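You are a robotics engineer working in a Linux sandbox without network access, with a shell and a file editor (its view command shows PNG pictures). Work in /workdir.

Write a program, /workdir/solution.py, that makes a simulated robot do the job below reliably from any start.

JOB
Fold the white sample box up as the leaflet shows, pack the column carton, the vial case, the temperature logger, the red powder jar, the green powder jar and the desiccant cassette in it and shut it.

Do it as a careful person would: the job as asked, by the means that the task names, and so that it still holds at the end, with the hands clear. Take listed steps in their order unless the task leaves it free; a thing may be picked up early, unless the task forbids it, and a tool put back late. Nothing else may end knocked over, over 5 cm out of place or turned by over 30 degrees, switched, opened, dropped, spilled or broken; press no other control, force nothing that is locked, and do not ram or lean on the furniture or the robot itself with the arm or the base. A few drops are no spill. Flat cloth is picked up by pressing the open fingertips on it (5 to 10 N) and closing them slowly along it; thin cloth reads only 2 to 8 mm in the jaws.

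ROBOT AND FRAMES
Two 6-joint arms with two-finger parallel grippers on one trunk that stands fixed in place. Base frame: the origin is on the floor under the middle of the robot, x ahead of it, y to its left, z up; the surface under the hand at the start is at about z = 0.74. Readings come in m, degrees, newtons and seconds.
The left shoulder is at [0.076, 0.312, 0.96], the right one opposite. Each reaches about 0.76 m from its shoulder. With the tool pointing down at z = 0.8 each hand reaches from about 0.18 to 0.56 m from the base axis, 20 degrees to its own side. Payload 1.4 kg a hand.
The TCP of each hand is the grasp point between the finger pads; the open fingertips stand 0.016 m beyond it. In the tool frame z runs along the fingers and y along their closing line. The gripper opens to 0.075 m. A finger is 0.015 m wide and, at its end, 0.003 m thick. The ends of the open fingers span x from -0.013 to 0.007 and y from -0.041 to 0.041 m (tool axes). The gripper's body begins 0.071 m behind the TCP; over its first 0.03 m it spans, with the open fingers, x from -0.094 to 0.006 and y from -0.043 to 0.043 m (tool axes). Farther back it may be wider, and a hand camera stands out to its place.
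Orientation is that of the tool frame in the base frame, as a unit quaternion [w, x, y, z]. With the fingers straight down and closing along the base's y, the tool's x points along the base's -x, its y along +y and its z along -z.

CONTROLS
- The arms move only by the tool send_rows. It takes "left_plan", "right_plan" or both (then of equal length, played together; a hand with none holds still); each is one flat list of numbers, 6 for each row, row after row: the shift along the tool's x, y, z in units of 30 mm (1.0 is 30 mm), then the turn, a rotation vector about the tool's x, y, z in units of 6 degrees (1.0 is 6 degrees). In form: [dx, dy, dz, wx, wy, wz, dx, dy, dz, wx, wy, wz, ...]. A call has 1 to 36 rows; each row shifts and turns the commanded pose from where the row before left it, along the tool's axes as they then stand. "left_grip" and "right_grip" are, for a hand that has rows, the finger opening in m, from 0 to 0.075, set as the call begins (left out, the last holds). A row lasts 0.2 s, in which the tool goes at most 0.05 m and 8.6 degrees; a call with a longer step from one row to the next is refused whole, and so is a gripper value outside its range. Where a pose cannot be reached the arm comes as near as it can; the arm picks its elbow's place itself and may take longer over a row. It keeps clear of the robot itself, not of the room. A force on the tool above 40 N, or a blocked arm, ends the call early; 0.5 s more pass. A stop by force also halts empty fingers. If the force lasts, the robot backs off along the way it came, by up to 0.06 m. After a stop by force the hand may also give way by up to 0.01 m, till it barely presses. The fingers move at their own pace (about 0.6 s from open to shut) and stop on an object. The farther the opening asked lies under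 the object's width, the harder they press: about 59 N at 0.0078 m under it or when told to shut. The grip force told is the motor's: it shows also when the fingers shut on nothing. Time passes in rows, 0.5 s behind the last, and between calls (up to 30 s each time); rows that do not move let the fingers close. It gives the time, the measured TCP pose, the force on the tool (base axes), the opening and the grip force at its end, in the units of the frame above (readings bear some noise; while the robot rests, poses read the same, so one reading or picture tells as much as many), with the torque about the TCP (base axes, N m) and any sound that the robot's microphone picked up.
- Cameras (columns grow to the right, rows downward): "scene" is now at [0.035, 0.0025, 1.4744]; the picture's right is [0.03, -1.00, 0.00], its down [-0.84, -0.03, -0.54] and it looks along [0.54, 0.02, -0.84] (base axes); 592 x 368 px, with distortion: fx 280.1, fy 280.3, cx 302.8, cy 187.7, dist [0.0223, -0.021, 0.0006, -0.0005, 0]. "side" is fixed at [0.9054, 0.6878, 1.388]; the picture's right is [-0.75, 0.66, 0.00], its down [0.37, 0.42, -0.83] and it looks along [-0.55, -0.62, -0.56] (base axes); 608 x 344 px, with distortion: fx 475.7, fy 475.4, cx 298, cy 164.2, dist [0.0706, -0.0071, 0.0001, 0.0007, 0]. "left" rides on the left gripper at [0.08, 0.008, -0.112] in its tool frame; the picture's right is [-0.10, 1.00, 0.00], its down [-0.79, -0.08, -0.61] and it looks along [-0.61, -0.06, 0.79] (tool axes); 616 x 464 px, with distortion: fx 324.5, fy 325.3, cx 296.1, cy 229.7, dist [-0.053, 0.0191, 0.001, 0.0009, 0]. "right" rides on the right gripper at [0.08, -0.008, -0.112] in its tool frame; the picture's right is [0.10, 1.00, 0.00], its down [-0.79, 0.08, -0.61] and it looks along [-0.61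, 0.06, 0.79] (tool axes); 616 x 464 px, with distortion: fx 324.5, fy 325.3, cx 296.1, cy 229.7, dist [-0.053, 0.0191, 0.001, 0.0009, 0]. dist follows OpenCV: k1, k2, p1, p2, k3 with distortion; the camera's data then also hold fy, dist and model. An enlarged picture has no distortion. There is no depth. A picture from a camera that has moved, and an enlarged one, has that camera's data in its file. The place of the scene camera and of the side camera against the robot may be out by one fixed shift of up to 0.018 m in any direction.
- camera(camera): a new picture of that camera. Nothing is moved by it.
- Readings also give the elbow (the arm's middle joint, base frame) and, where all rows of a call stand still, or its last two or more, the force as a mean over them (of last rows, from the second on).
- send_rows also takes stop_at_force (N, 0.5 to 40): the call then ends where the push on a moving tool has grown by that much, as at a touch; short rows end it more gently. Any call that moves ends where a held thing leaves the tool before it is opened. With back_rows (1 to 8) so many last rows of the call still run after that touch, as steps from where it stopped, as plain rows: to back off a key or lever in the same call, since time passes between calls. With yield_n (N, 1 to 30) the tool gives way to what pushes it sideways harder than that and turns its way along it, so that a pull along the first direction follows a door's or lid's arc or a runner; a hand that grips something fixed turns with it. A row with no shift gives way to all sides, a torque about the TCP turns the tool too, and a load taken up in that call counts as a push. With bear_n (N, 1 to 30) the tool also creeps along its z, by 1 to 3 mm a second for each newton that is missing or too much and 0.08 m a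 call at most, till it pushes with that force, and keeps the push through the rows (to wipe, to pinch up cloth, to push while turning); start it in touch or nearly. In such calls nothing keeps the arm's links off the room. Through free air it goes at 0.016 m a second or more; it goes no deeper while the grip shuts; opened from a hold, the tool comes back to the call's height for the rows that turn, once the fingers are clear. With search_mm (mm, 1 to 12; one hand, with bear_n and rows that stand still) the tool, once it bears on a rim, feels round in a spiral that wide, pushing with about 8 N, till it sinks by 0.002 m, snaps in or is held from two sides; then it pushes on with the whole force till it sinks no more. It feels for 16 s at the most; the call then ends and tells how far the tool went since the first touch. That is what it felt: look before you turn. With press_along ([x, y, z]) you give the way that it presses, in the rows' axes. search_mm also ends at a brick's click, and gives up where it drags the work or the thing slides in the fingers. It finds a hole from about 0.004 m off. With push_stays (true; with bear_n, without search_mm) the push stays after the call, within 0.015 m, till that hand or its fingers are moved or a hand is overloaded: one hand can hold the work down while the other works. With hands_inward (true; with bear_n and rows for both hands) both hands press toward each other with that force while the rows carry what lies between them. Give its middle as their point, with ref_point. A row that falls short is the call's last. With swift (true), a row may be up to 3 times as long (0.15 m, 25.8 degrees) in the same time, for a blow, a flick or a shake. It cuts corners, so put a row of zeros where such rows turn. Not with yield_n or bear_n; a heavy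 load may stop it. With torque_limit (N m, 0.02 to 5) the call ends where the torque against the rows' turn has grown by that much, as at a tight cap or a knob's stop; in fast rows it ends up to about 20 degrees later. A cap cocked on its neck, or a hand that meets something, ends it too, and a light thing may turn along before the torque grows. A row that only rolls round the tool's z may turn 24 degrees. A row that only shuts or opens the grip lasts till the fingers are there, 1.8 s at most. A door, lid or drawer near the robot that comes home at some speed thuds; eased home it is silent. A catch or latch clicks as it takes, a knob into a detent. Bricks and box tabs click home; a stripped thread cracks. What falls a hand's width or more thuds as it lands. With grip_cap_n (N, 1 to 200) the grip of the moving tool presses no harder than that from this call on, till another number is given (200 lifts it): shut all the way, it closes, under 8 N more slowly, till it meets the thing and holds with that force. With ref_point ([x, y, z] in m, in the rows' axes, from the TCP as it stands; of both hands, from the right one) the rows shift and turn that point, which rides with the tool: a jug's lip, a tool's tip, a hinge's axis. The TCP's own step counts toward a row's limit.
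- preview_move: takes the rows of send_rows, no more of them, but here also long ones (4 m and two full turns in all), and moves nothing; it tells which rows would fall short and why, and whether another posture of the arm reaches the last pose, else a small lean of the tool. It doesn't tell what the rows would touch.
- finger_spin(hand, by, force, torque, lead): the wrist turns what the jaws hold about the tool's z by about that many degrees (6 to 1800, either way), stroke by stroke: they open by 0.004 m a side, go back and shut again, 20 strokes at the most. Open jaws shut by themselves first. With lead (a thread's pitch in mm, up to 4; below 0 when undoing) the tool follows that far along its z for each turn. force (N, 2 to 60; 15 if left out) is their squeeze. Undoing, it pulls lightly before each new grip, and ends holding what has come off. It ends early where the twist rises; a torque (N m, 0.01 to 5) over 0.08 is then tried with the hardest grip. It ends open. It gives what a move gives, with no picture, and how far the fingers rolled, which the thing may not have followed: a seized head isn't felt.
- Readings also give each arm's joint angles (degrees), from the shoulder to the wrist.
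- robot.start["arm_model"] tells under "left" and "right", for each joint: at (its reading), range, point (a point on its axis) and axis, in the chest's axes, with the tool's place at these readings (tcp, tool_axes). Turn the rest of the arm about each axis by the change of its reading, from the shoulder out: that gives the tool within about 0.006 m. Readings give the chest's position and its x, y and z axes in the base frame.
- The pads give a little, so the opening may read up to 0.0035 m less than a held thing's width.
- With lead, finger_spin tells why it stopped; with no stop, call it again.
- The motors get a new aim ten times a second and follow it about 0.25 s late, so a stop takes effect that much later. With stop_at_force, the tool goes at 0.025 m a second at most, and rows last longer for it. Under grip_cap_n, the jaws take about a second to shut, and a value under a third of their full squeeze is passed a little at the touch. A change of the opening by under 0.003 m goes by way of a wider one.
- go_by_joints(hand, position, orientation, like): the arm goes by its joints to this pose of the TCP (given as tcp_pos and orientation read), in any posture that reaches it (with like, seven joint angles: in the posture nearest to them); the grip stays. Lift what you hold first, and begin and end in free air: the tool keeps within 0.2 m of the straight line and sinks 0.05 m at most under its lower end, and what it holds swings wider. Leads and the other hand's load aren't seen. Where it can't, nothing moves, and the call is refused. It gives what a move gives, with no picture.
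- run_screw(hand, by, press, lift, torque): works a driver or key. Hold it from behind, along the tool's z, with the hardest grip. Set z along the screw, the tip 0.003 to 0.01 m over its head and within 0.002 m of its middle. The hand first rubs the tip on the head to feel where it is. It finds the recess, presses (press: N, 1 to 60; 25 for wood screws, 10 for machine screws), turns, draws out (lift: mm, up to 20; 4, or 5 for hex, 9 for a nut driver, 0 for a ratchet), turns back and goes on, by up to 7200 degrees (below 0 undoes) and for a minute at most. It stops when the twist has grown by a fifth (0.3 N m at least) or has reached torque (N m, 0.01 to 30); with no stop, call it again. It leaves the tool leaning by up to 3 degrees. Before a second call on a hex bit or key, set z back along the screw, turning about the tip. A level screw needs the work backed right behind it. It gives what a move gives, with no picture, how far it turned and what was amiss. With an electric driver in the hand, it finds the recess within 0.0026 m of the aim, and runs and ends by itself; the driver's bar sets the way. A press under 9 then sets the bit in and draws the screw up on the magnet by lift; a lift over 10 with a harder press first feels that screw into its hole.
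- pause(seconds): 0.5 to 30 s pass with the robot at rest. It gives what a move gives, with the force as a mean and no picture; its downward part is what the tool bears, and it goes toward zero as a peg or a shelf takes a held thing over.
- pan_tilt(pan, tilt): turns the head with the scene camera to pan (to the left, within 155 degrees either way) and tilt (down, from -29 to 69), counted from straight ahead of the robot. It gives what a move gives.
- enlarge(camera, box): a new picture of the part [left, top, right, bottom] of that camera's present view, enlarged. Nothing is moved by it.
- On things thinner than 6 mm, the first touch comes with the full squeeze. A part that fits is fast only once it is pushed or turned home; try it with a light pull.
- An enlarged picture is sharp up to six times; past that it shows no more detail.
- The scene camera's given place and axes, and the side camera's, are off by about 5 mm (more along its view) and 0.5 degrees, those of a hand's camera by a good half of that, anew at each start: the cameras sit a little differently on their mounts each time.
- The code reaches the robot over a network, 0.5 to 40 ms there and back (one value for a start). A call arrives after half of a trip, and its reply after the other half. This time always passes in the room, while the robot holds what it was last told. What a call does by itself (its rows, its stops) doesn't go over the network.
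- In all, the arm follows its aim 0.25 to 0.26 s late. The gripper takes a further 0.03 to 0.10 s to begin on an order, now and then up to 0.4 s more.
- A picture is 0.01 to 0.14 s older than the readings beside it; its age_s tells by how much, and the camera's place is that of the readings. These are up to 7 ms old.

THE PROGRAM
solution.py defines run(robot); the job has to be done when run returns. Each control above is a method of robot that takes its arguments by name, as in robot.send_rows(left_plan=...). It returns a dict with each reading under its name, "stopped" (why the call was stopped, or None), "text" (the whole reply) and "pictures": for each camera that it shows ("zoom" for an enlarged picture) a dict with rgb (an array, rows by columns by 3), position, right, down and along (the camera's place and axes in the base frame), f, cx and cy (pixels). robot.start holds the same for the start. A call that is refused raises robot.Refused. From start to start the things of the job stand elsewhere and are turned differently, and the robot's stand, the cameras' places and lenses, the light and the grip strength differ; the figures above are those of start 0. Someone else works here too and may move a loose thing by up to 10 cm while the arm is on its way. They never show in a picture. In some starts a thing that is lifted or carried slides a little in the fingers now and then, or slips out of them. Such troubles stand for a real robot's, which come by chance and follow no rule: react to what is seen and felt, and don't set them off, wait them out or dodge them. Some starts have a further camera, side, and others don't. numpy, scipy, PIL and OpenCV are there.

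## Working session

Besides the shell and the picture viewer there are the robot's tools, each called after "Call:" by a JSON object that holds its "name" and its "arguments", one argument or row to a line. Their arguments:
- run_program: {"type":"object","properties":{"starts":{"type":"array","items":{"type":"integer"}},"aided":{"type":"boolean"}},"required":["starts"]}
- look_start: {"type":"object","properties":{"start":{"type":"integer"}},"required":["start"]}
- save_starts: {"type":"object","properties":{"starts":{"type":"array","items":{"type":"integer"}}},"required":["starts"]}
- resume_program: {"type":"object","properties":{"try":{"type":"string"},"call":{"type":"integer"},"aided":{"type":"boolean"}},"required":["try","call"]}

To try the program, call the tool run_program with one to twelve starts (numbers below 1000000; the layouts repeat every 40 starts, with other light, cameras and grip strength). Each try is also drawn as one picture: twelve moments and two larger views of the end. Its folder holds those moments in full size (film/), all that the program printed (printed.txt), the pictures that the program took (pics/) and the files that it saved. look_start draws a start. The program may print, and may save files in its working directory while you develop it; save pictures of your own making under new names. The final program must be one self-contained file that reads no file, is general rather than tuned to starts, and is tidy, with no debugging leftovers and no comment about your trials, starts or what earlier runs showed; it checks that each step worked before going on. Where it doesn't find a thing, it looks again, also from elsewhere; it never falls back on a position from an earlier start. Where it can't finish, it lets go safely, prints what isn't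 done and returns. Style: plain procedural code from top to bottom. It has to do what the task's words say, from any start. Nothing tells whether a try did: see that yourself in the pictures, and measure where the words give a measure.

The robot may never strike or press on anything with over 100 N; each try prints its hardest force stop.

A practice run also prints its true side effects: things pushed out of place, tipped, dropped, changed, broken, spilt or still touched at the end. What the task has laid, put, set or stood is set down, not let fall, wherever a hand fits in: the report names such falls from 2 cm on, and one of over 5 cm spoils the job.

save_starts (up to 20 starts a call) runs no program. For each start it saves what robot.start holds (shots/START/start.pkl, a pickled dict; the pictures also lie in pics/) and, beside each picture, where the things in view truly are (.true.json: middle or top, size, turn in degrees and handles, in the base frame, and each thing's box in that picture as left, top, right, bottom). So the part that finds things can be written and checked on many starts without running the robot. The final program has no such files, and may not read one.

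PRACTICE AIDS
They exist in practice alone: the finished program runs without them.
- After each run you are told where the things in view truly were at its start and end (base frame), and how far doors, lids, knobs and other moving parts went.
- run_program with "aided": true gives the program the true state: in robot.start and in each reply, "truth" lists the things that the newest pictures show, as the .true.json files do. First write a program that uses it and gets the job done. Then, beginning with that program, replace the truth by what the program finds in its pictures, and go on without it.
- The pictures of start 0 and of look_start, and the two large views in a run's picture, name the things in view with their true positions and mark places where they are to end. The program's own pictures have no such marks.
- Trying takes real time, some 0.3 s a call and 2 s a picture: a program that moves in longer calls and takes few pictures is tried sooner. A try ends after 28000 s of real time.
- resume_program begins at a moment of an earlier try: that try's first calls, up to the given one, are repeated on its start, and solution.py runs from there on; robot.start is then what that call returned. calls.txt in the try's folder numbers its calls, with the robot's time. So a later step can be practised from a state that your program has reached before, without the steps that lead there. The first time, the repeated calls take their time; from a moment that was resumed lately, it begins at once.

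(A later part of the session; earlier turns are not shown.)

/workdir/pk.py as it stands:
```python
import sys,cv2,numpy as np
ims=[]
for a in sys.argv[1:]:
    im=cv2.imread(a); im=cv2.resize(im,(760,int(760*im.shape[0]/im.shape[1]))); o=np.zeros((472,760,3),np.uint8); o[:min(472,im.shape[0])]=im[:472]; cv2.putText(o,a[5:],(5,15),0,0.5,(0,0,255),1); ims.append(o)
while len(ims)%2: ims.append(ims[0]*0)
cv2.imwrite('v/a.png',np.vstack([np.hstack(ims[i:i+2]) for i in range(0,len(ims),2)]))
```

View /workdir/v/a.png

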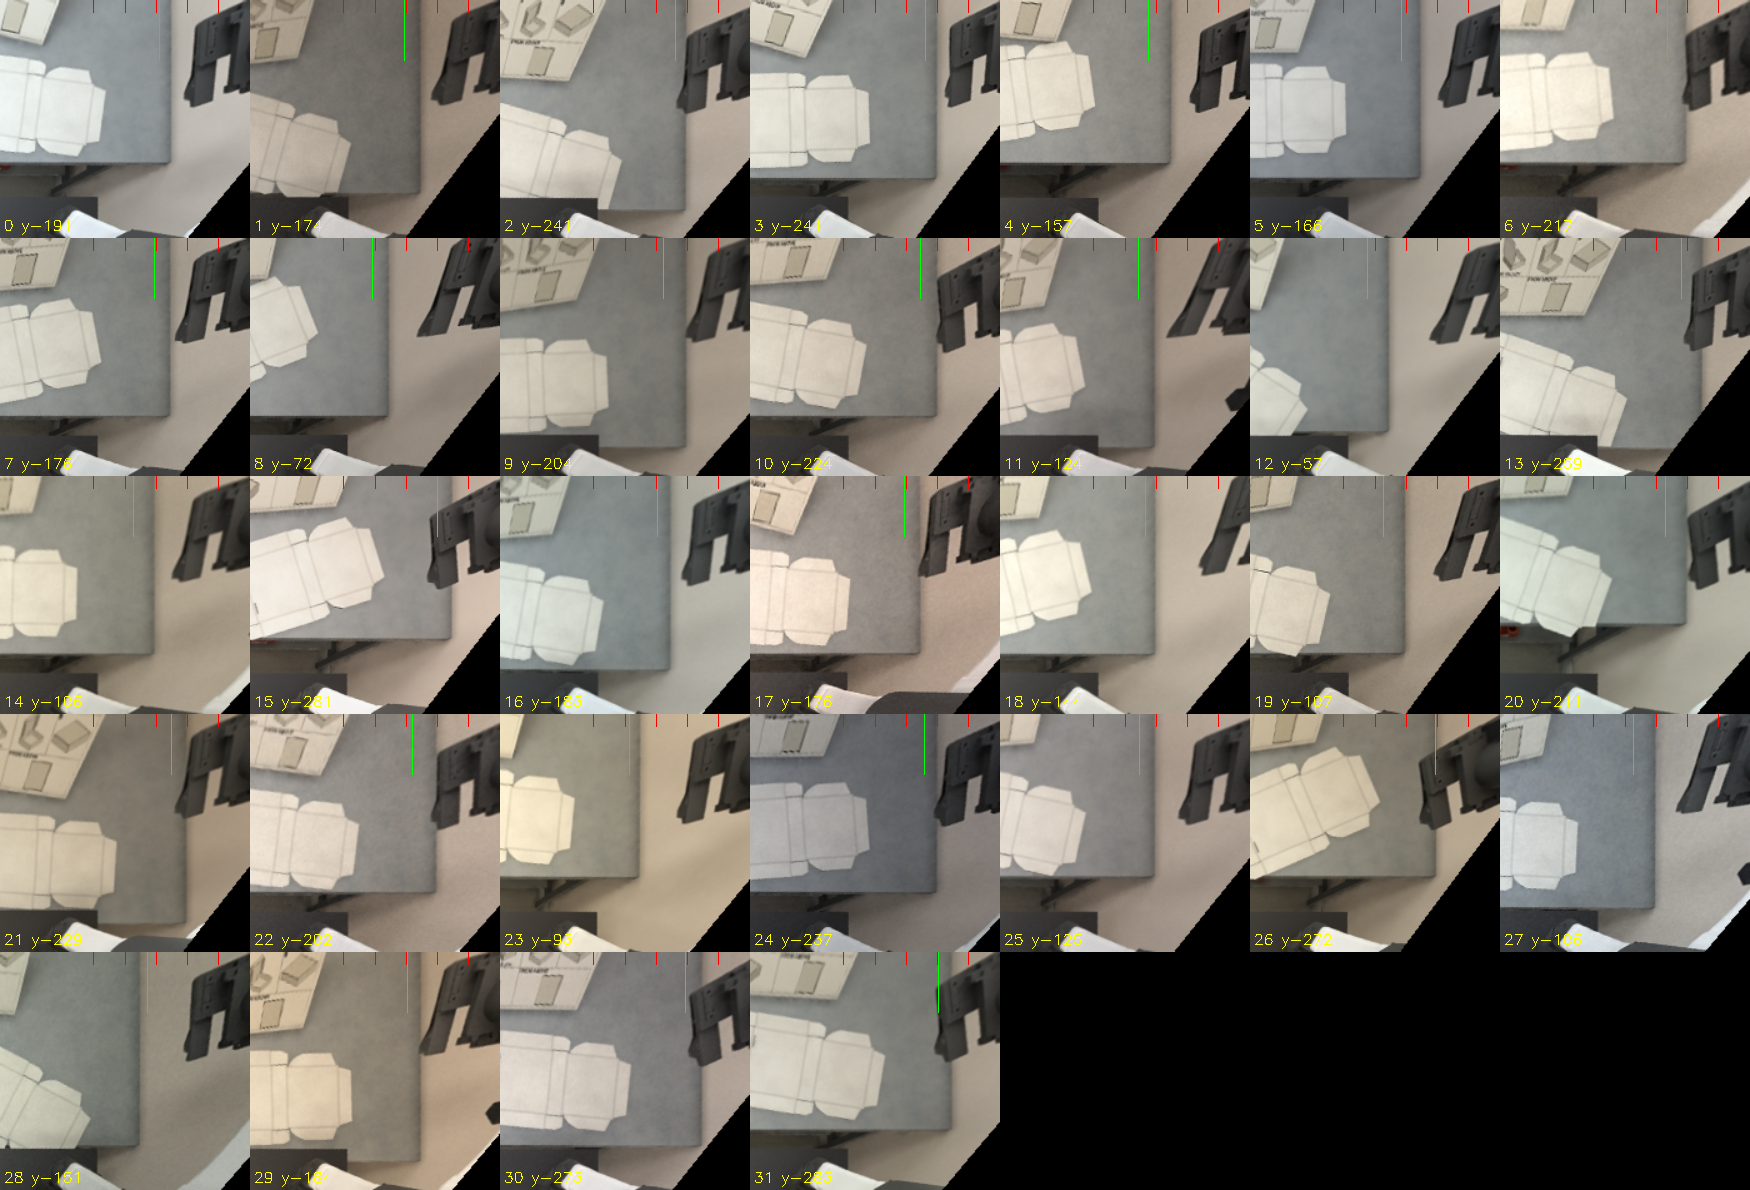

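```bash
cd /workdir && cat src/l_pack.py; sed -n '555,575p' runs/090_start21/calls.txt | tr '\n' ';'; grep -n "spot #5[5-7]" runs/090_start21/log.txt; ls runs/090_start21/pics | grep png | tail -42 | head -14 | tr '\n' ' '
```

```text
# ---------------------------------------------------------------- packing

PAD = vec(-3, 0, 8)


def grasp_pose(foot, heading, lean, roll, back, width):
    """The tool at a thing that stands on `foot`. `heading` is the way that the fingers' sloping edge faces, `back` the offset from the middle."""
    R = turn(Z * heading) @ turn(X * roll) @ turn(-Y * lean) @ DOWN
    low = 2 + 10 * sin(lean) + 8 * cos(lean) + abs(sin(roll)) * (width / 2 + 3)
    return foot - turn(Z * heading) @ X * back + Z * low - R @ PAD, R


def way_in(spot, width, lean, back):
    """The poses from over the front wall down to a spot of the bottom, and the arm's margin along them."""
    def way(roll):
        put = grasp_pose(on_box(*spot, CARD), state['place'][2] - 90, lean, roll, back, width)
        return (put[0] + box_axes() @ vec(0, max(-spot[1], 0), 68), put[1]), raised(put, 28), put

    def margin(poses):
        return room('left', poses, 60, park_pose('right'))

    poses = first_fit((way(roll) for roll in (0, 6, 12)[:2 + (spot[0] > -30)]), margin, 12)
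    return poses, margin(poses)


def packing_room():
    return least(way_in(spot, width, 26, 0.2 * (length - width))[1] for (length, width, _), spot, _ in GOODS.values())


def choose_grasp(found, spot):
    """A grasp (heading, lean, roll, offset) that leaves the arm room at the thing and at its spot in the box."""
    (length, width, _), foot = found['size'], found['foot']
    radial = atan2(*(foot - ARM_BASE['left'])[1::-1])
    headings = [found['heading'] + 180 * k for k in range(-2, 3)] if length > width else [-90, -60, -120, -30, 0, 30]
    headings = [heading for heading in headings if abs(heading - radial) < 112]
    inside = {(lean, back * (length - width)): way_in(spot, width, lean, back * (length - width))[1] for back in (0, 0.2) for lean in (18, 26, 8)}
    grasps = [(heading, lean, roll * np.sign(radial - heading), back)
              for roll in (0, 6, 12, 18)[:3 + (width < 30)] for lean, back in inside for heading in headings]

    def margin(grasp):
        pose = grasp_pose(foot, *grasp, width + 20)
        return min(room('left', [pose, raised(pose, 45)], width + 25), inside[grasp[1], grasp[3]], 12) - 0.15 * abs(grasp[2])

    return first_fit(grasps, margin, 10)


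def holding(found):
    return abs(opening('left') - found['size'][1] - 1) < 7


def pick_up(name, found, spot, unseen):
    """Take a thing in the left hand; with `unseen`, also if that hand's camera doesn't show it. Gives the grasp, or None if it isn't held."""
    for _ in range(3):
        heading, lean, roll, back = grasp = choose_grasp(found, spot)
        length, width, _ = found['size']
        above = raised(grasp_pose(found['foot'], heading, lean, roll, back + 15 + length / 4, width + 20), 70)
        if not swing('left', above, grip=width + 24, grip_cap_n=200, rest=2):
            return None
        seen = find_thing(name, hand_view('left'))
        if seen is None and not unseen:
            return None
        seen = seen or found
        turned = (seen['heading'] - found['heading'] + 90) % 180 - 90 if length > width else 0
        along, across, _ = turn(-Z * heading) @ (seen['foot'] - found['foot'])
        if abs(along) < 14 and abs(across) < 8 and abs(turned) < 10 and seen['size'] == found['size']:
            break
        found.update(seen)
    else:
        return None
    pose = grasp_pose(found['foot'] + turn(Z * heading) @ vec(along / 4, across / 2, 0), heading + turned / 2, lean, roll, back, width + 20)
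    if arrive('left', raised(pose, 28), pose, step=15, within=1.5, tries=2) and set_grip('left', 0, rows=5, grip_cap_n=25) and holding(found):
        if glide('left', [raised(pose, 28)], step=10, rest=0) and holding(found):
            return grasp
    lift_off('left', 60, grip=width + 24, grip_cap_n=200)
    return None


def carry_in(found, spot, grasp):
    """Carry the held thing low to the box and set it down on its spot. False if it didn't get there."""
    width = found['size'][1]
    (over, near, put), _ = way_in(spot, width, grasp[1], grasp[3])
    if (move('left', raised(aim('left'), 42), step=25) and swing('left', over) and holding(found)
            and arrive('left', near, step=15, within=2, tries=1) and holding(found)):
        arrive('left', raised(put, -0.5), step=7, within=3, tries=1)
        set_grip('left', width + 9, rows=2, grip_cap_n=200)
        glide('left', [raised(put, 2), near, raised(over, 8)], step=20, rest=0)
        return True
    if holding(found):
        set_down()
    lift_off('left', max(TABLE + 95 - where('left')[0][2], 10))
    return False


def set_down():
    """Lower whatever the left hand holds until it rests, and open the fingers."""
    regain('left')
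    move('left', raised(aim('left'), TABLE + 20 - aim('left')[0][2]), step=8, stop_at_force=6)
    set_grip('left', opening('left') + 12, grip_cap_n=200)


def footprint(found):
    """The least and the greatest x and y of a thing, along the box's axes."""
    corners = ((thing_corners(found) - on_box(0, 0, 0)) @ box_axes())[:, :2]
    return corners.min(0), corners.max(0)


def free_spot(name, things):
    """A thing's own spot on the bottom or, if another thing is in the way there, the nearest free one."""
    length, width, _ = things[name]['size']
    own, half = vec(*GOODS[name][1]), vec(width / 2 + 6, length / 2)
    taken = [footprint(found) for other, found in things.items() if other != name]
    spots = [vec(x, y) for x in np.arange(width / 2 - 78, 82 - width / 2, 4) for y in np.arange(length / 2 - 76, 64 - length / 2, 4)]
    return first_fit([own] + sorted(spots, key=lambda spot: norm(spot - own)),
                     lambda spot: min(max(*(low - spot - half), *(spot - half - high)) for low, high in taken), 1)


def packed(found, spot, slack):
    """Whether a thing lies in the box, within `slack` mm of a spot and clear of where the wings and the flap come down."""
    low, high = footprint(found)
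    return norm((low + high) / 2 - spot) < slack and np.all(low > (-93, -88)) and np.all(high < (93, 71))


def pack():
    tries, slack, spots = dict.fromkeys(GOODS, 0), dict.fromkeys(GOODS, 0), {name: vec(*GOODS[name][1]) for name in GOODS}
    while True:
        look()
        things = find_things()
        name = next((name for name in GOODS if not packed(things[name], spots[name], slack[name])), None)
        if name is None:
            return
        tries[name] += 1
        if tries[name] > 7:
            raise Trouble('the %s could not be packed' % name)
        spots[name] = free_spot(name, things)
        grasp = pick_up(name, things[name], spots[name], tries[name] > 2)
        put_down = grasp is not None and carry_in(things[name], spots[name], grasp)
        slack[name] = np.inf if tries[name] > 3 else put_down * (8 + 8 * tries[name])
555 1163.2 s enlarge;556 1163.7 s enlarge;557 1169.7 s send_rows;558 1169.7 s camera;559 1171.9 s send_rows;560 1172.8 s send_rows;561 1173.8 s send_rows;562 1176.7 s send_rows;563 1177.9 s send_rows;564 1178.8 s send_rows;565 1180.9 s send_rows;566 1183.0 s send_rows;567 1183.9 s send_rows;568 1185.5 s send_rows;569 1186.4 s send_rows;570 1187.5 s send_rows;571 1189.3 s send_rows;572 1193.4 s send_rows;573 1193.5 s enlarge;574 1194.0 s enlarge;575 1208.9 s enlarge;191:  spot #558 colum hand 0.4 None 
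195:  spot #575 desic  9.0 None 
196:  spot #578 colum hand 2.8 None 
569_zoom.png 582_zoom.png 593_zoom.png 611_zoom.png 612_zoom.png 614_zoom.png 616_left.png 631_zoom.png 632_zoom.png 633_zoom.png 634_zoom.png 636_left.png 644_zoom.png 645_zoom.png 
```

```bash
cd /workdir && ls runs/090_start21/pics | grep png | tail -50 | head -12 | tr '\n' ' '; cd runs/090_start21/pics; python3 /workdir/pk.py $PWD/{593_zoom,611_zoom,616_left,631_zoom,633_zoom,636_left}.png; ls ../film
```

```text
464_zoom.png 477_zoom.png 490_zoom.png 503_zoom.png 516_zoom.png 529_zoom.png 542_zoom.png 555_zoom.png 569_zoom.png 582_zoom.png 593_zoom.png 611_zoom.png 00_0s.png
01_47s.png
02_85s.png
03_139s.png
04_227s.png
05_319s.png
06_495s.png
07_645s.png
08_802s.png
09_993s.png
10_1163s.png
11_1362s.png
```

View /workdir/v/a.png

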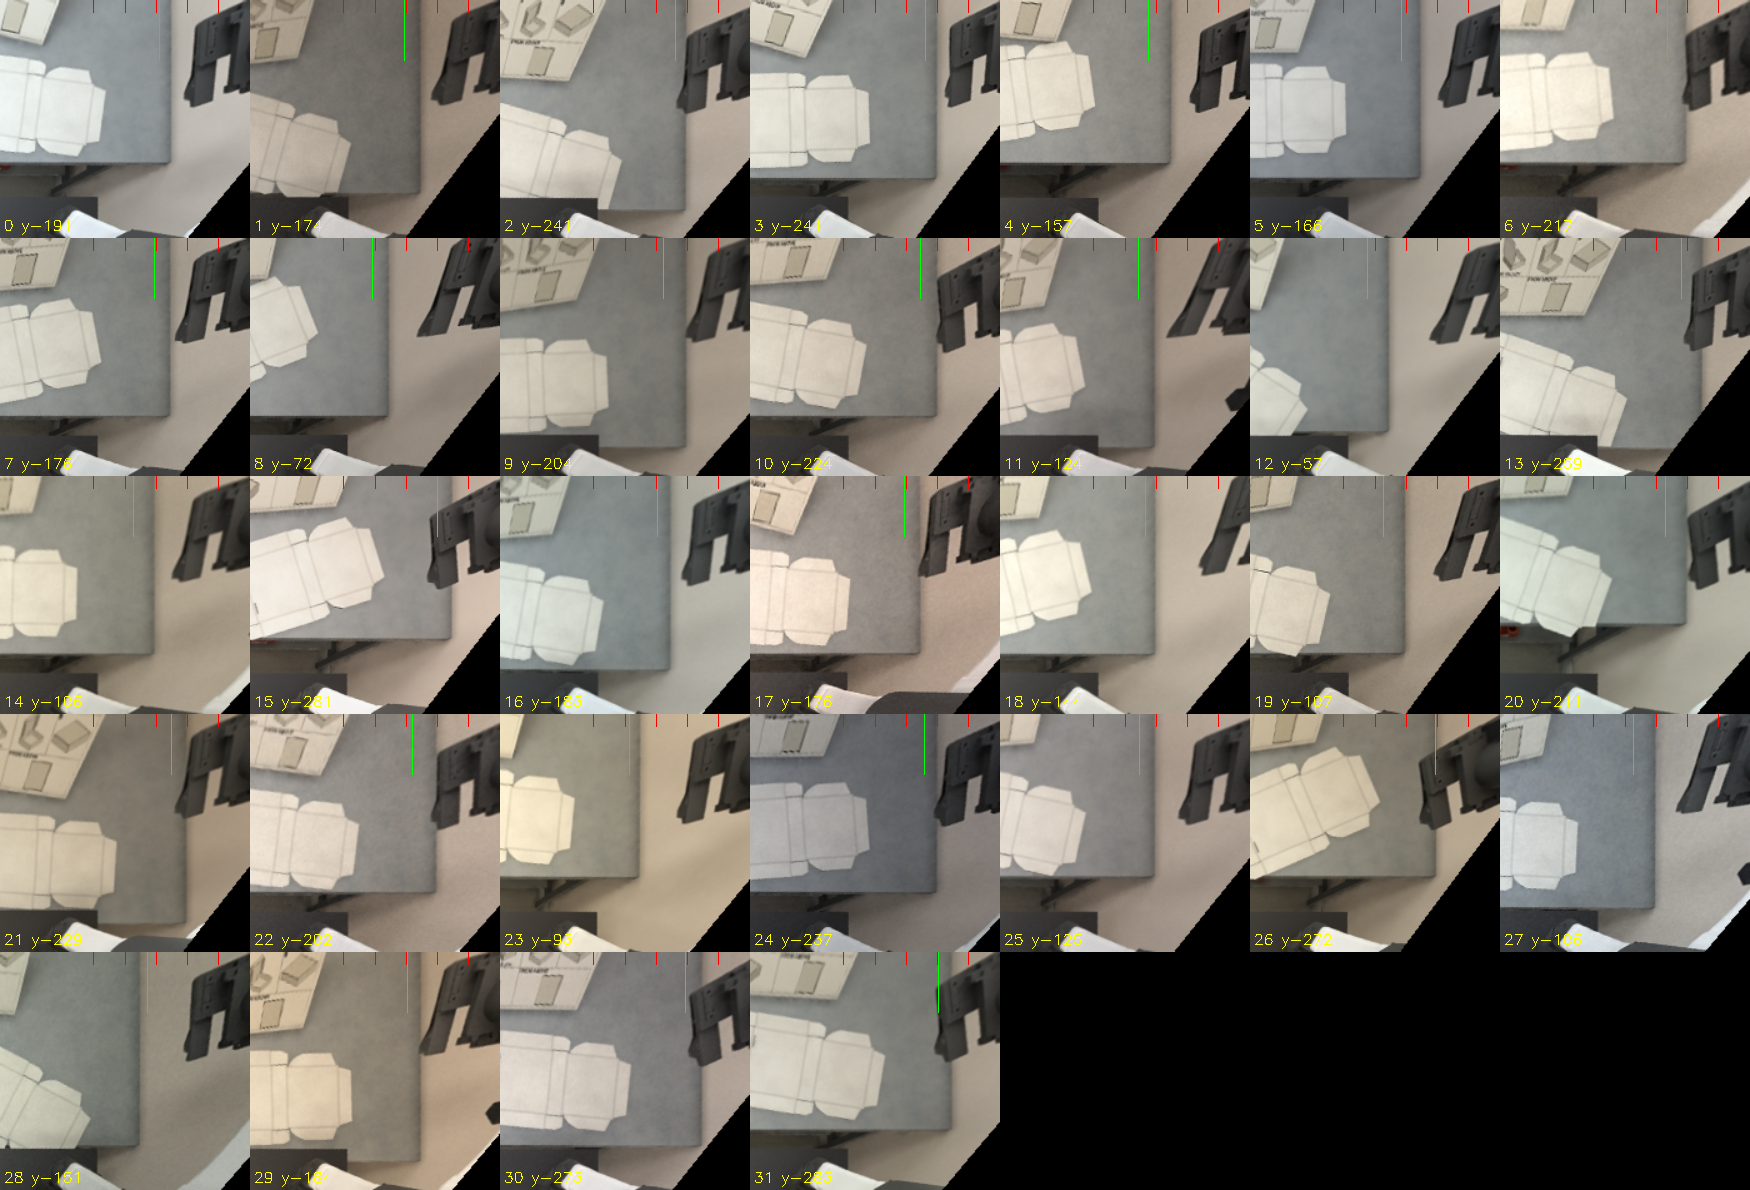

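```bash
cd /workdir && cat pk.py | head; P=runs/090_start21/pics; python3 pk.py $P/{593_zoom,611_zoom,616_left,631_zoom,633_zoom,636_left}.png; ls -la v/a.png
```

```text
import sys,cv2,numpy as np
ims=[]
for a in sys.argv[1:]:
    im=cv2.imread(a); im=cv2.resize(im,(760,int(760*im.shape[0]/im.shape[1]))); o=np.zeros((472,760,3),np.uint8); o[:min(472,im.shape[0])]=im[:472]; cv2.putText(o,a[5:],(5,15),0,0.5,(0,0,255),1); ims.append(o)
while len(ims)%2: ims.append(ims[0]*0)
cv2.imwrite('v/a.png',np.vstack([np.hstack(ims[i:i+2]) for i in range(0,len(ims),2)]))
-rw-r--r-- 1 agent agent 2454492 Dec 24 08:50 v/a.png
```

View /workdir/v/a.png

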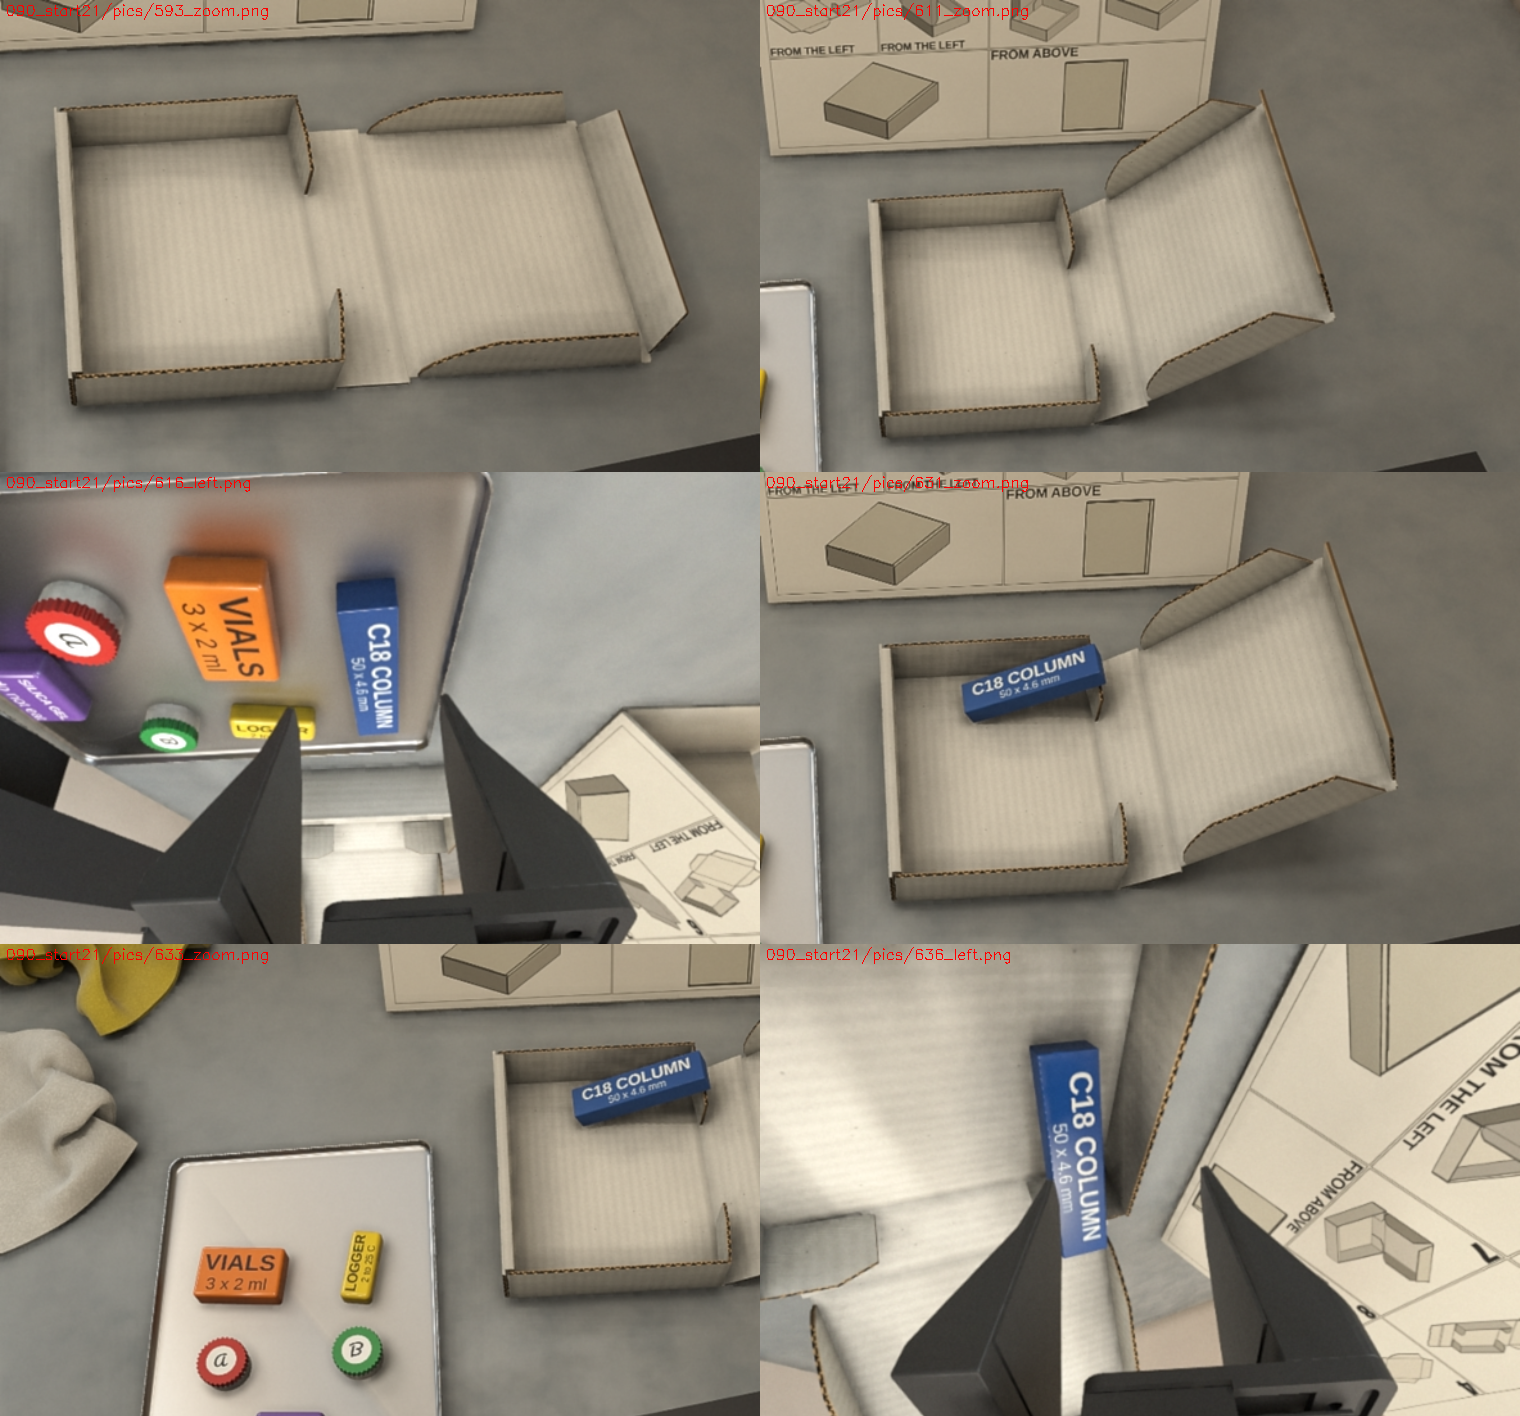

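```bash
cd /workdir && cat src/g_things.py src/f_look.py; grep -h "pick #.*colum" runs/08[3-5]_*/log.txt runs/090*/log.txt | cut -c1-70 | awk '{$2="";print}' | sort | uniq -c | sort -k4 | head -50
```

```text
# ---------------------------------------------------------------- the things to pack
# For each: its length, width and height, its place on the box's bottom (where it lies along y), and its hue in degrees.

GOODS = {'column carton': ((115, 28, 20), (67, -8), 217), 'vial case': ((66, 42, 20), (15, -41), 26),
         'temperature logger': ((58, 24, 17), (20, 31), 52), 'red powder jar': ((36, 36, 21), (-44, -52), 0),
         'green powder jar': ((36, 36, 21), (-60, -7), 135), 'desiccant cassette': ((50, 34, 18), (-22, 34), 272)}


def thing_corners(found, inset=0):
    """Points round a thing's coloured part, `inset` mm inside it; of a jar, that part is its cap."""
    length, width, height = found['size']
    if length == width:
        corners = [((width / 2 - inset) * cos(a), (width / 2 - inset) * sin(a), z) for a in range(0, 360, 20) for z in (height - 9 + inset, height - inset)]
    else:
        corners = [(x * (length / 2 - inset), y * (width / 2 - inset), z) for x in (-1, 1) for y in (-1, 1) for z in (inset, height - inset)]
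    return found['foot'] + np.array(corners) @ turn(Z * found['heading']).T


def coloured_patches(view, hue, scale, strict, gap):
    """The outlines of the patches of some hue, bridging lettering of up to `gap` mm; `scale` is the picture's pixels per mm."""
    smooth = cv2.GaussianBlur(view['rgb'].astype(np.float32) + 4, (0, 0), 0.7)
    pale = smooth[(np.ptp(smooth, axis=-1) < 0.33 * smooth.max(-1)) & (smooth.max(-1) > 90)]
    white = np.median(pale / pale.mean(-1, keepdims=True), 0) if len(pale) else 1
    hues, saturation, value = cv2.split(cv2.cvtColor((smooth / white / 255).astype(np.float32), cv2.COLOR_RGB2HSV))
    off = np.abs((hues - hue + 180) % 360 - 180)
    mask = (off < (13 if hue < 90 else 27)) & (saturation > (0.5 if 10 < hue < 90 else 0.33) * strict) & (value > 0.1)

    def disc(size):
        return cv2.getStructuringElement(cv2.MORPH_ELLIPSE, (int(size * scale) | 1,) * 2)

    def outlines(mask):
        return cv2.findContours(mask, cv2.RETR_EXTERNAL, cv2.CHAIN_APPROX_NONE)[0]

    mask = cv2.morphologyEx(mask.astype(np.uint8), cv2.MORPH_CLOSE, disc(gap))
    cv2.drawContours(mask, outlines(mask), -1, 1, -1)
    return [cv2.convexHull(outline)[:, 0] for outline in outlines(cv2.morphologyEx(mask, cv2.MORPH_OPEN, disc(4.5)))]


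def fit_thing(view, hull, size):
    """The place of a thing of some size whose outline fits a patch best, and the misfit in mm."""
    at, axes = view['pose']
    ray = axes @ vec(*(hull.mean(0) - view['centre']) / view['f'], 1)
    depth = (TABLE + 3 + size[2] * 0.7 - at[2]) / min(ray[2], -0.1)
    ways = np.array([(cos(a), sin(a)) for a in range(0, 360, 10)])
    reach = (hull @ ways.T).max(0) + 0.5

    def thing(x):
        return dict(foot=vec(x[0], x[1], TABLE + 3), heading=x[2], size=size)

    def misses(x):
        miss = ((project(view, thing_corners(thing(x), 4)) @ ways.T).max(0) - reach) * depth / view['f'][0] + 3
        return miss - 0.75 * miss.mean()

    fit = min((least_squares(misses, vec(*(at + ray * depth)[:2], heading), loss='soft_l1', diff_step=1e-4, max_nfev=25)
               for heading in ((-100, -40, 20) if size[0] != size[1] else (20,))), key=lambda fit: fit.cost)
    return thing(fit.x), np.sqrt(np.mean(fit.fun ** 2))


def find_thing(name, view):
    """A thing's foot, heading and size as it lies, or None if the picture doesn't show it."""
    (length, width, height), _, hue = GOODS[name]
    scale = view['f'][0] * max(-view['pose'][1][2, 2], 0.6) / (view['pose'][0][2] - TABLE - height)
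    best = (3.5, None)
    for strict, gap in ((1, 4.5), (1.3, 4.5), (0.8, 9), (0.6, 9)):
        for hull in coloured_patches(view, hue, scale, strict, gap):
            if 0.2 < cv2.contourArea(hull) / (scale ** 2 * length * width) < 5:
                for size, doubt in (((length, width, height), 0), ((length, height, width), 1))[:1 + (length > width)]:
                    found, misfit = fit_thing(view, hull, size)
                    if misfit + doubt < best[0] and found['foot'][0] > state['table edge'] and norm(found['foot'] - on_box(0, 200, 0)) < 450:
                        best = misfit + doubt, dict(found, misfit=misfit)
        if best[0] < 0.6:
            break
    return best[1]


def find_things():
    """Where each thing is: looked for from above, then in a wider picture, and then with the left hand's camera."""
    found = dict.fromkeys(GOODS)
    for attempt in range(5):
        if attempt < 2:
            wide = 120 * attempt
            view = scene_view(np.array([on_box(x, y, 0) for x in (-190 - wide, 230 + wide) for y in (-100 - wide, 470 + wide)]))
        else:
            target = on_box(*((0, 0), (-60, 280), (60, 280))[attempt - 2], 0)
            swing('left', looking_pose('left', target, turn(-Z * 30) @ turn(-Y * 20) @ DOWN, 300), rest=2)
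            view = hand_view('left')
        found = {name: thing or find_thing(name, view) for name, thing in found.items()}
        if all(found.values()):
            return found
    raise Trouble('the %s was not found' % next(name for name in GOODS if not found[name]))


# ---------------------------------------------------------------- seeing the box
# The hinged model's cut edges and folds are laid over a picture; the state that meets the most of its edges is the true one.

NAMES = list(PANELS)
PARENTS = np.array([NAMES.index(PANELS[name][0] or name) for name in NAMES])
STEP, DARKER, FLUTES = range(3)     # an edge shows as a step either way, as a step into the dark, or as the brown line of the cut board
BOUNDS = np.array([(outline.min(0), outline.max(0)) for *_, outline in PANELS.values()])


def edge_table():
    """Points along the panels' borders: the panel's number, the point, the outward normal, and whether it lies on the panel's crease."""
    rows = []
    for index, (name, (parent, crease, out, outline)) in enumerate(PANELS.items()):
        children = [child for child in PANELS.values() if child[0] == name]
        for a, b in zip(outline, np.roll(outline, -1, 0)):
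            normal = unit(np.cross(b - a, Z))
            normal *= np.sign(normal @ (a - outline.mean(0)))
            count = int(norm(b - a) / 4.5)
            for point in (a + (b - a) * (i + 0.5) / count for i in range(count)):
                if parent and not any(abs((point - child[1]) @ child[2]) < 0.1 for child in children):
                    rows.append((index, point, normal, abs((point - crease) @ out) < 0.1))
    return [np.array(column) for column in zip(*rows)]


EDGES = edge_table()


def moved_by(names):
    """The numbers of the panels that move with some creases."""
    moved = set()
    for index, name in enumerate(NAMES):
        if name in names or PARENTS[index] in moved:
            moved.add(index)
    return sorted(moved)


def box_edges(view, place, angles, unknown=()):
    """The edges that a camera sees: points, the way across each in the picture, weights, and how each shows."""
    poses = [panel_pose(name, place, angles) for name in NAMES]
    origins, turns = np.array([pose[0] for pose in poses]), np.array([pose[1] for pose in poses])
    index, points, normals, fold = EDGES
    camera = view['pose'][0]
    R = turns[index]
    points, normals, faces = origins[index] + np.einsum('nij,nj->ni', R, points), np.einsum('nij,nj->ni', R, normals), R[:, :, 2]
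    eye = camera - points
    eye /= np.linalg.norm(eye, axis=1)[:, None]
    others = turns[PARENTS[index], :, 2]
    facing, open_cut = np.sum(faces * eye, 1), ~fold & (np.sum(normals * eye, 1) > 0.3)
    convex = np.minimum(facing, np.sum(others * eye, 1)) < 0
    front = faces * np.sign(facing)[:, None]
    aside = np.where(fold[:, None], (faces + others) * np.where(convex, -0.9, 1.3)[:, None], front * CARD / 2)
    weights = np.where(fold, (np.sum(faces * others, 1) < 0.85) * np.where(convex, 0.7, 0.3), 1) * ~np.isin(index, unknown)
    # Take out what the other panels or the robot's plate hide.
    local, lens = (points - origins[:, None]) @ turns, np.einsum('ki,kij->kj', camera - origins, turns)[:, None]
    part = (CARD / 2 - local[..., 2]) / (lens[..., 2] - local[..., 2])
    hit = (local + part[..., None] * (lens - local))[..., :2]
    hides = (part * norm(camera - points[0]) > 4.5) & (part < 1) & np.all((hit > BOUNDS[:, None, 0, :2]) & (hit < BOUNDS[:, None, 1, :2]), -1)
    hides[list(unknown)] = hides[index, np.arange(len(index))] = False
    pixels = project(view, points)
    seen = (weights > 0) & ~hides.any(0) & (points[:, 0] + eye[:, 0] * (PLATE[1][2] - points[:, 2]) / eye[:, 2] > PLATE[1][0])
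    seen &= np.all((pixels > 0) & (pixels < view['rgb'].shape[1::-1]), 1)
    along = project(view, points + np.cross(normals, faces)) - pixels
    length = np.linalg.norm(along, axis=1) + 1e-9
    across = along[:, ::-1] * vec(1, -1) / length[:, None]
    across *= np.sign(np.sum(across * (project(view, points + normals - front) - pixels), 1))[:, None]
    weights = weights * length / length.max()
    cut, apart = seen & open_cut, np.interp(np.abs(facing), (0.03, 0.12), (0.5, 1))
    groups = ((seen, points + aside, weights * apart, np.where(open_cut & (np.abs(facing) > 0.15), DARKER, STEP)),
              (cut, points - aside, weights * apart * 0.6, np.full(len(cut), STEP)), (cut, points, weights, np.full(len(cut), FLUTES)))
    return [np.concatenate(column) for column in zip(*[(at[use], across[use], weight[use], kind[use]) for use, at, weight, kind in groups])]


def slopes(view, blur):
    """The picture's contrast per pixel, to the right and downward, and its thin brown lines."""
    levels = cv2.GaussianBlur(np.log(view['rgb'] @ vec(0.1, 0.4, 0.5) + 25).astype(np.float32), (0, 0), blur)
    blue = cv2.GaussianBlur(np.log(view['rgb'][..., 2] + np.float32(12)), (0, 0), 0.7)
    lines = cv2.GaussianBlur(cv2.morphologyEx(blue, cv2.MORPH_BLACKHAT, np.ones((7, 7))), (0, 0), blur)
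    slope = np.stack([*np.gradient(levels)[::-1], np.maximum(lines - 0.03, 0) * 0.4], -1) * np.float32(np.hypot(blur, 0.7))
    slope[:2] = slope[-2:] = slope[:, :2] = slope[:, -2:] = 0
    clear = np.ones(levels.shape, np.uint8)
    for *middle, radius in np.vstack([arm_spheres(hand, where(hand), opening(hand)) for hand in HANDS]):
        depth = max((middle - view['pose'][0]) @ view['pose'][1][:, 2], 100)
        cv2.circle(clear, project(view, middle).astype(int).tolist(), int((radius + 6) * view['f'][0] / depth), 0, -1)
    return slope * clear[..., None]


def evidence(view, slope, edges, shifts=np.zeros((1, 3))):
    """How well some edges show in the picture, for each of some shifts of the box."""
    points, across, weights, kind = edges
    pixels = project(view, points + shifts[:, None]).astype(np.float32)
    found = cv2.remap(slope, pixels[..., 0], pixels[..., 1], cv2.INTER_LINEAR)
    step = found[..., 0] * across[:, 0] + found[..., 1] * across[:, 1]
    step = np.where(kind == DARKER, -step, np.abs(step)) - 0.6 * np.abs(found[..., 0] * across[:, 1] - found[..., 1] * across[:, 0])
    step = np.where(kind == FLUTES, found[..., 2], np.maximum(step, 0))
    return (step / (step + 0.07) - 0.22) @ weights


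def match_box(view, place, names, reach, twist):
    """The place of the box, up to `reach` mm and `twist` degrees from a guess, going by the panels whose angles are known."""
    slope = slopes(view, 2)
    grid = np.array([(x, y, 0) for x in range(-reach, reach + 1, 4) for y in range(-reach, reach + 1, 4)], float)
    best = (-np.inf, place)
    for angle in np.arange(-twist, twist + 0.1, 1.5):
        edges = [column[::2] for column in box_edges(view, place + Z * angle, state['angles'], moved_by(names))]
        scores = evidence(view, slope, edges, grid)
        if scores.max() > best[0]:
            best = scores.max(), place + Z * angle + grid[np.argmax(scores)]
    return best[1]


def climb(worth, start, steps):
    """Improve some numbers one at a time, in ever smaller steps."""
    best, value = np.array(start, float), worth(start)
    for step in np.concatenate([np.diag(steps) * scale for scale in (1, 1, 0.5, 0.5, 0.25)]):
        for way in (1, -1):
            while (better := worth(best + step * way)) > value:
                best, value = best + step * way, better
    return best, value


HEM = 'front wall', 'wall top', 'inner wall'
LID = 'back wall', 'lid'


def likely_angles(names):
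    """The states that some creases may be in."""
    if names == HEM:
        return [(89, 85, 94)] + [(front, top, both - top) for front in range(0, 92, 4) for top in (3, 28) for both in range(40, 130, 5)]
    if names == LID:
        most = 25 if state['angles']['back wall'] < 28 else 72
        return [(back, lid) for back in range(0, 86, 5) for lid in np.arange(-6, most, 1.5)]
    if names[:2] == LID:
        flap = min(state['angles']['lid flap'], 80)
        return [(back, lid, 90 if back + lid > 168 else flap) for back in range(45, 95, 5) for lid in np.arange(40, 97, 1.5)]
    if len(names) == 3:
        return [(wall, ear, ear) for wall in range(-4, 103, 2) for ear in ((0, -10, -20, -30, -42) if wall > 72 else (0,))]
    return [(angle,) for angle in range(-46 if names[0].endswith(' ear') else -10, 112, 2)]


def fit_box(view, place, names):
    """The box's place and the named creases' angles that fit a picture best, and the share of the edges that were found."""
    walls = [side + ' wall' for side in SIDES if side + ' wall' not in names and state['angles'][side + ' wall'] > 60]

    def angles(numbers):
        return {**state['angles'], **dict(zip(list(names) + walls, numbers[3:]))}

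    def worth(numbers, slope, unknown=()):
        return evidence(view, slope, box_edges(view, numbers[:3], angles(numbers), unknown))[0]

    sharp, soft = slopes(view, 0.8), slopes(view, 1.5)
    place, _ = climb(lambda numbers: worth(numbers, sharp, moved_by(names)), place, (2, 2, 0.6))
    options = sorted(likely_angles(names), key=lambda option: -worth(vec(*place, *option), soft)) if names else [()]
    starts = []
    for option in options[:40]:
        if len(starts) < 3 and all(norm(np.subtract(option, other)) > 7 for other in starts):
            starts.append(option)
    fits = [climb(lambda numbers: worth(numbers, sharp), vec(*place, *option), (1, 1, 0.3) + (2,) * len(names)) for option in starts]
    numbers = vec(*max(fits, key=lambda fit: fit[1])[0], *(state['angles'][wall] for wall in walls))
    numbers, value = climb(lambda numbers: worth(numbers, sharp), numbers, (1, 1, 0.3) + (1,) * len(names) + (3,) * len(walls))
    return numbers[:3], angles(numbers), value / box_edges(view, numbers[:3], angles(numbers))[2].sum()


def box_view(place, reach, names=()):
    """An enlarged picture of the box and of `reach` mm round it."""
    corners = np.vstack([panel_corners(name, place) for name in PANELS])
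    if 'lid' in names:
        corners = np.vstack([corners] + [on_box(x, y, z) for x in (-100, 100) for y, z in ((-260, 170), (-90, 215), (90, 60))])
    return scene_view(np.vstack([corners + vec(x, y, 15) for x in (-reach, reach) for y in (-reach, reach)]))


def look(*names, expected=None):
    """Clear the view and measure the box's place and the angles of the named creases."""
    park(*HANDS)
    place = state['place'] if expected is None else expected
    fits = []
    for reach, twist in ((32, 6), (140, 36)):
        view = box_view(place, reach, names)
        fits.append(fit_box(view, match_box(view, place, names, reach, twist), names))
        if fits[0][2] > 0.8 * state['share']:
            break
    found, angles, share = max(fits, key=lambda fit: fit[2])
    if share < 0.06:
        raise Trouble('the box was lost from view')
    if norm((found - fits[0][0]) * vec(1, 1, 3)) > 6:
        state.update(place=found, share=0)
        return look(*names)
    found, angles, share = fits[0]
    state.update(place=found, angles=angles, share=share)


def glance(*names):
    """Measure the box's place past the hands, leaving out the panels that the named creases move."""
    view = box_view(state['place'], 20)
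    sharp = slopes(view, 0.8)
    rough = match_box(view, state['place'], names, 20, 4.5)
    state['place'], _ = climb(lambda place: evidence(view, sharp, box_edges(view, place, state['angles'], moved_by(names)))[0], rough, (2, 2, 0.6))
      6 pick  colum None spot [67. -8.] o53
      2 pick  colum [ 3. 18. -0. 0.] spot [67. -8.] o28
      1 pick  colum [-81. 18. 0. 0.] spot [67. -8.] o28
      1 pick  colum [-82. 26. 0. 0.] spot [67. -8.] o28
      2 pick  colum [-83. 26. 0. 0.] spot [67. -8.] o28
      1 pick  colum [-84. 18. 0. 0.] spot [67. -8.] o27
      1 pick  colum [-85. 26. 0. 17.] spot [67. -8.] o24
      1 pick  colum [-85. 26. 0. 17.] spot [67. -8.] o28
      1 pick  colum [-86. 26. 0. 17.] spot [67. -8.] o28
      1 pick  colum [-86. 26. 6. 0.] spot [67. -8.] o28
      1 pick  colum [-87. 26. 0. 0.] spot [67. -8.] o28
      1 pick  colum [-87. 26. 0. 17.] spot [67. -8.] o28
      1 pick  colum [-88. 26. 0. 0.] spot [67. -8.] o28
      1 pick  colum [-90. 26. 12. 17.] spot [67. -8.] o28
      1 pick  colum [-91. 26. 0. 0.] spot [67. -8.] o28
      1 pick  colum [-91. 26. 0. 17.] spot [67. -8.] o28
      1 pick  colum [-92. 26. 0. 0.] spot [67. -8.] o28
      1 pick  colum [-92. 26. 12. 0.] spot [67. -8.] o29
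      1 pick  colum [-93. 26. 0. 0.] spot [67. -8.] o27
      1 pick  colum [-93. 26. 0. 17.] spot [67. -8.] o28
      1 pick  colum [-94. 26. 0. 17.] spot [67. -8.] o28
      1 pick  colum [-95. 18. 0. 0.] spot [67. -8.] o28
```

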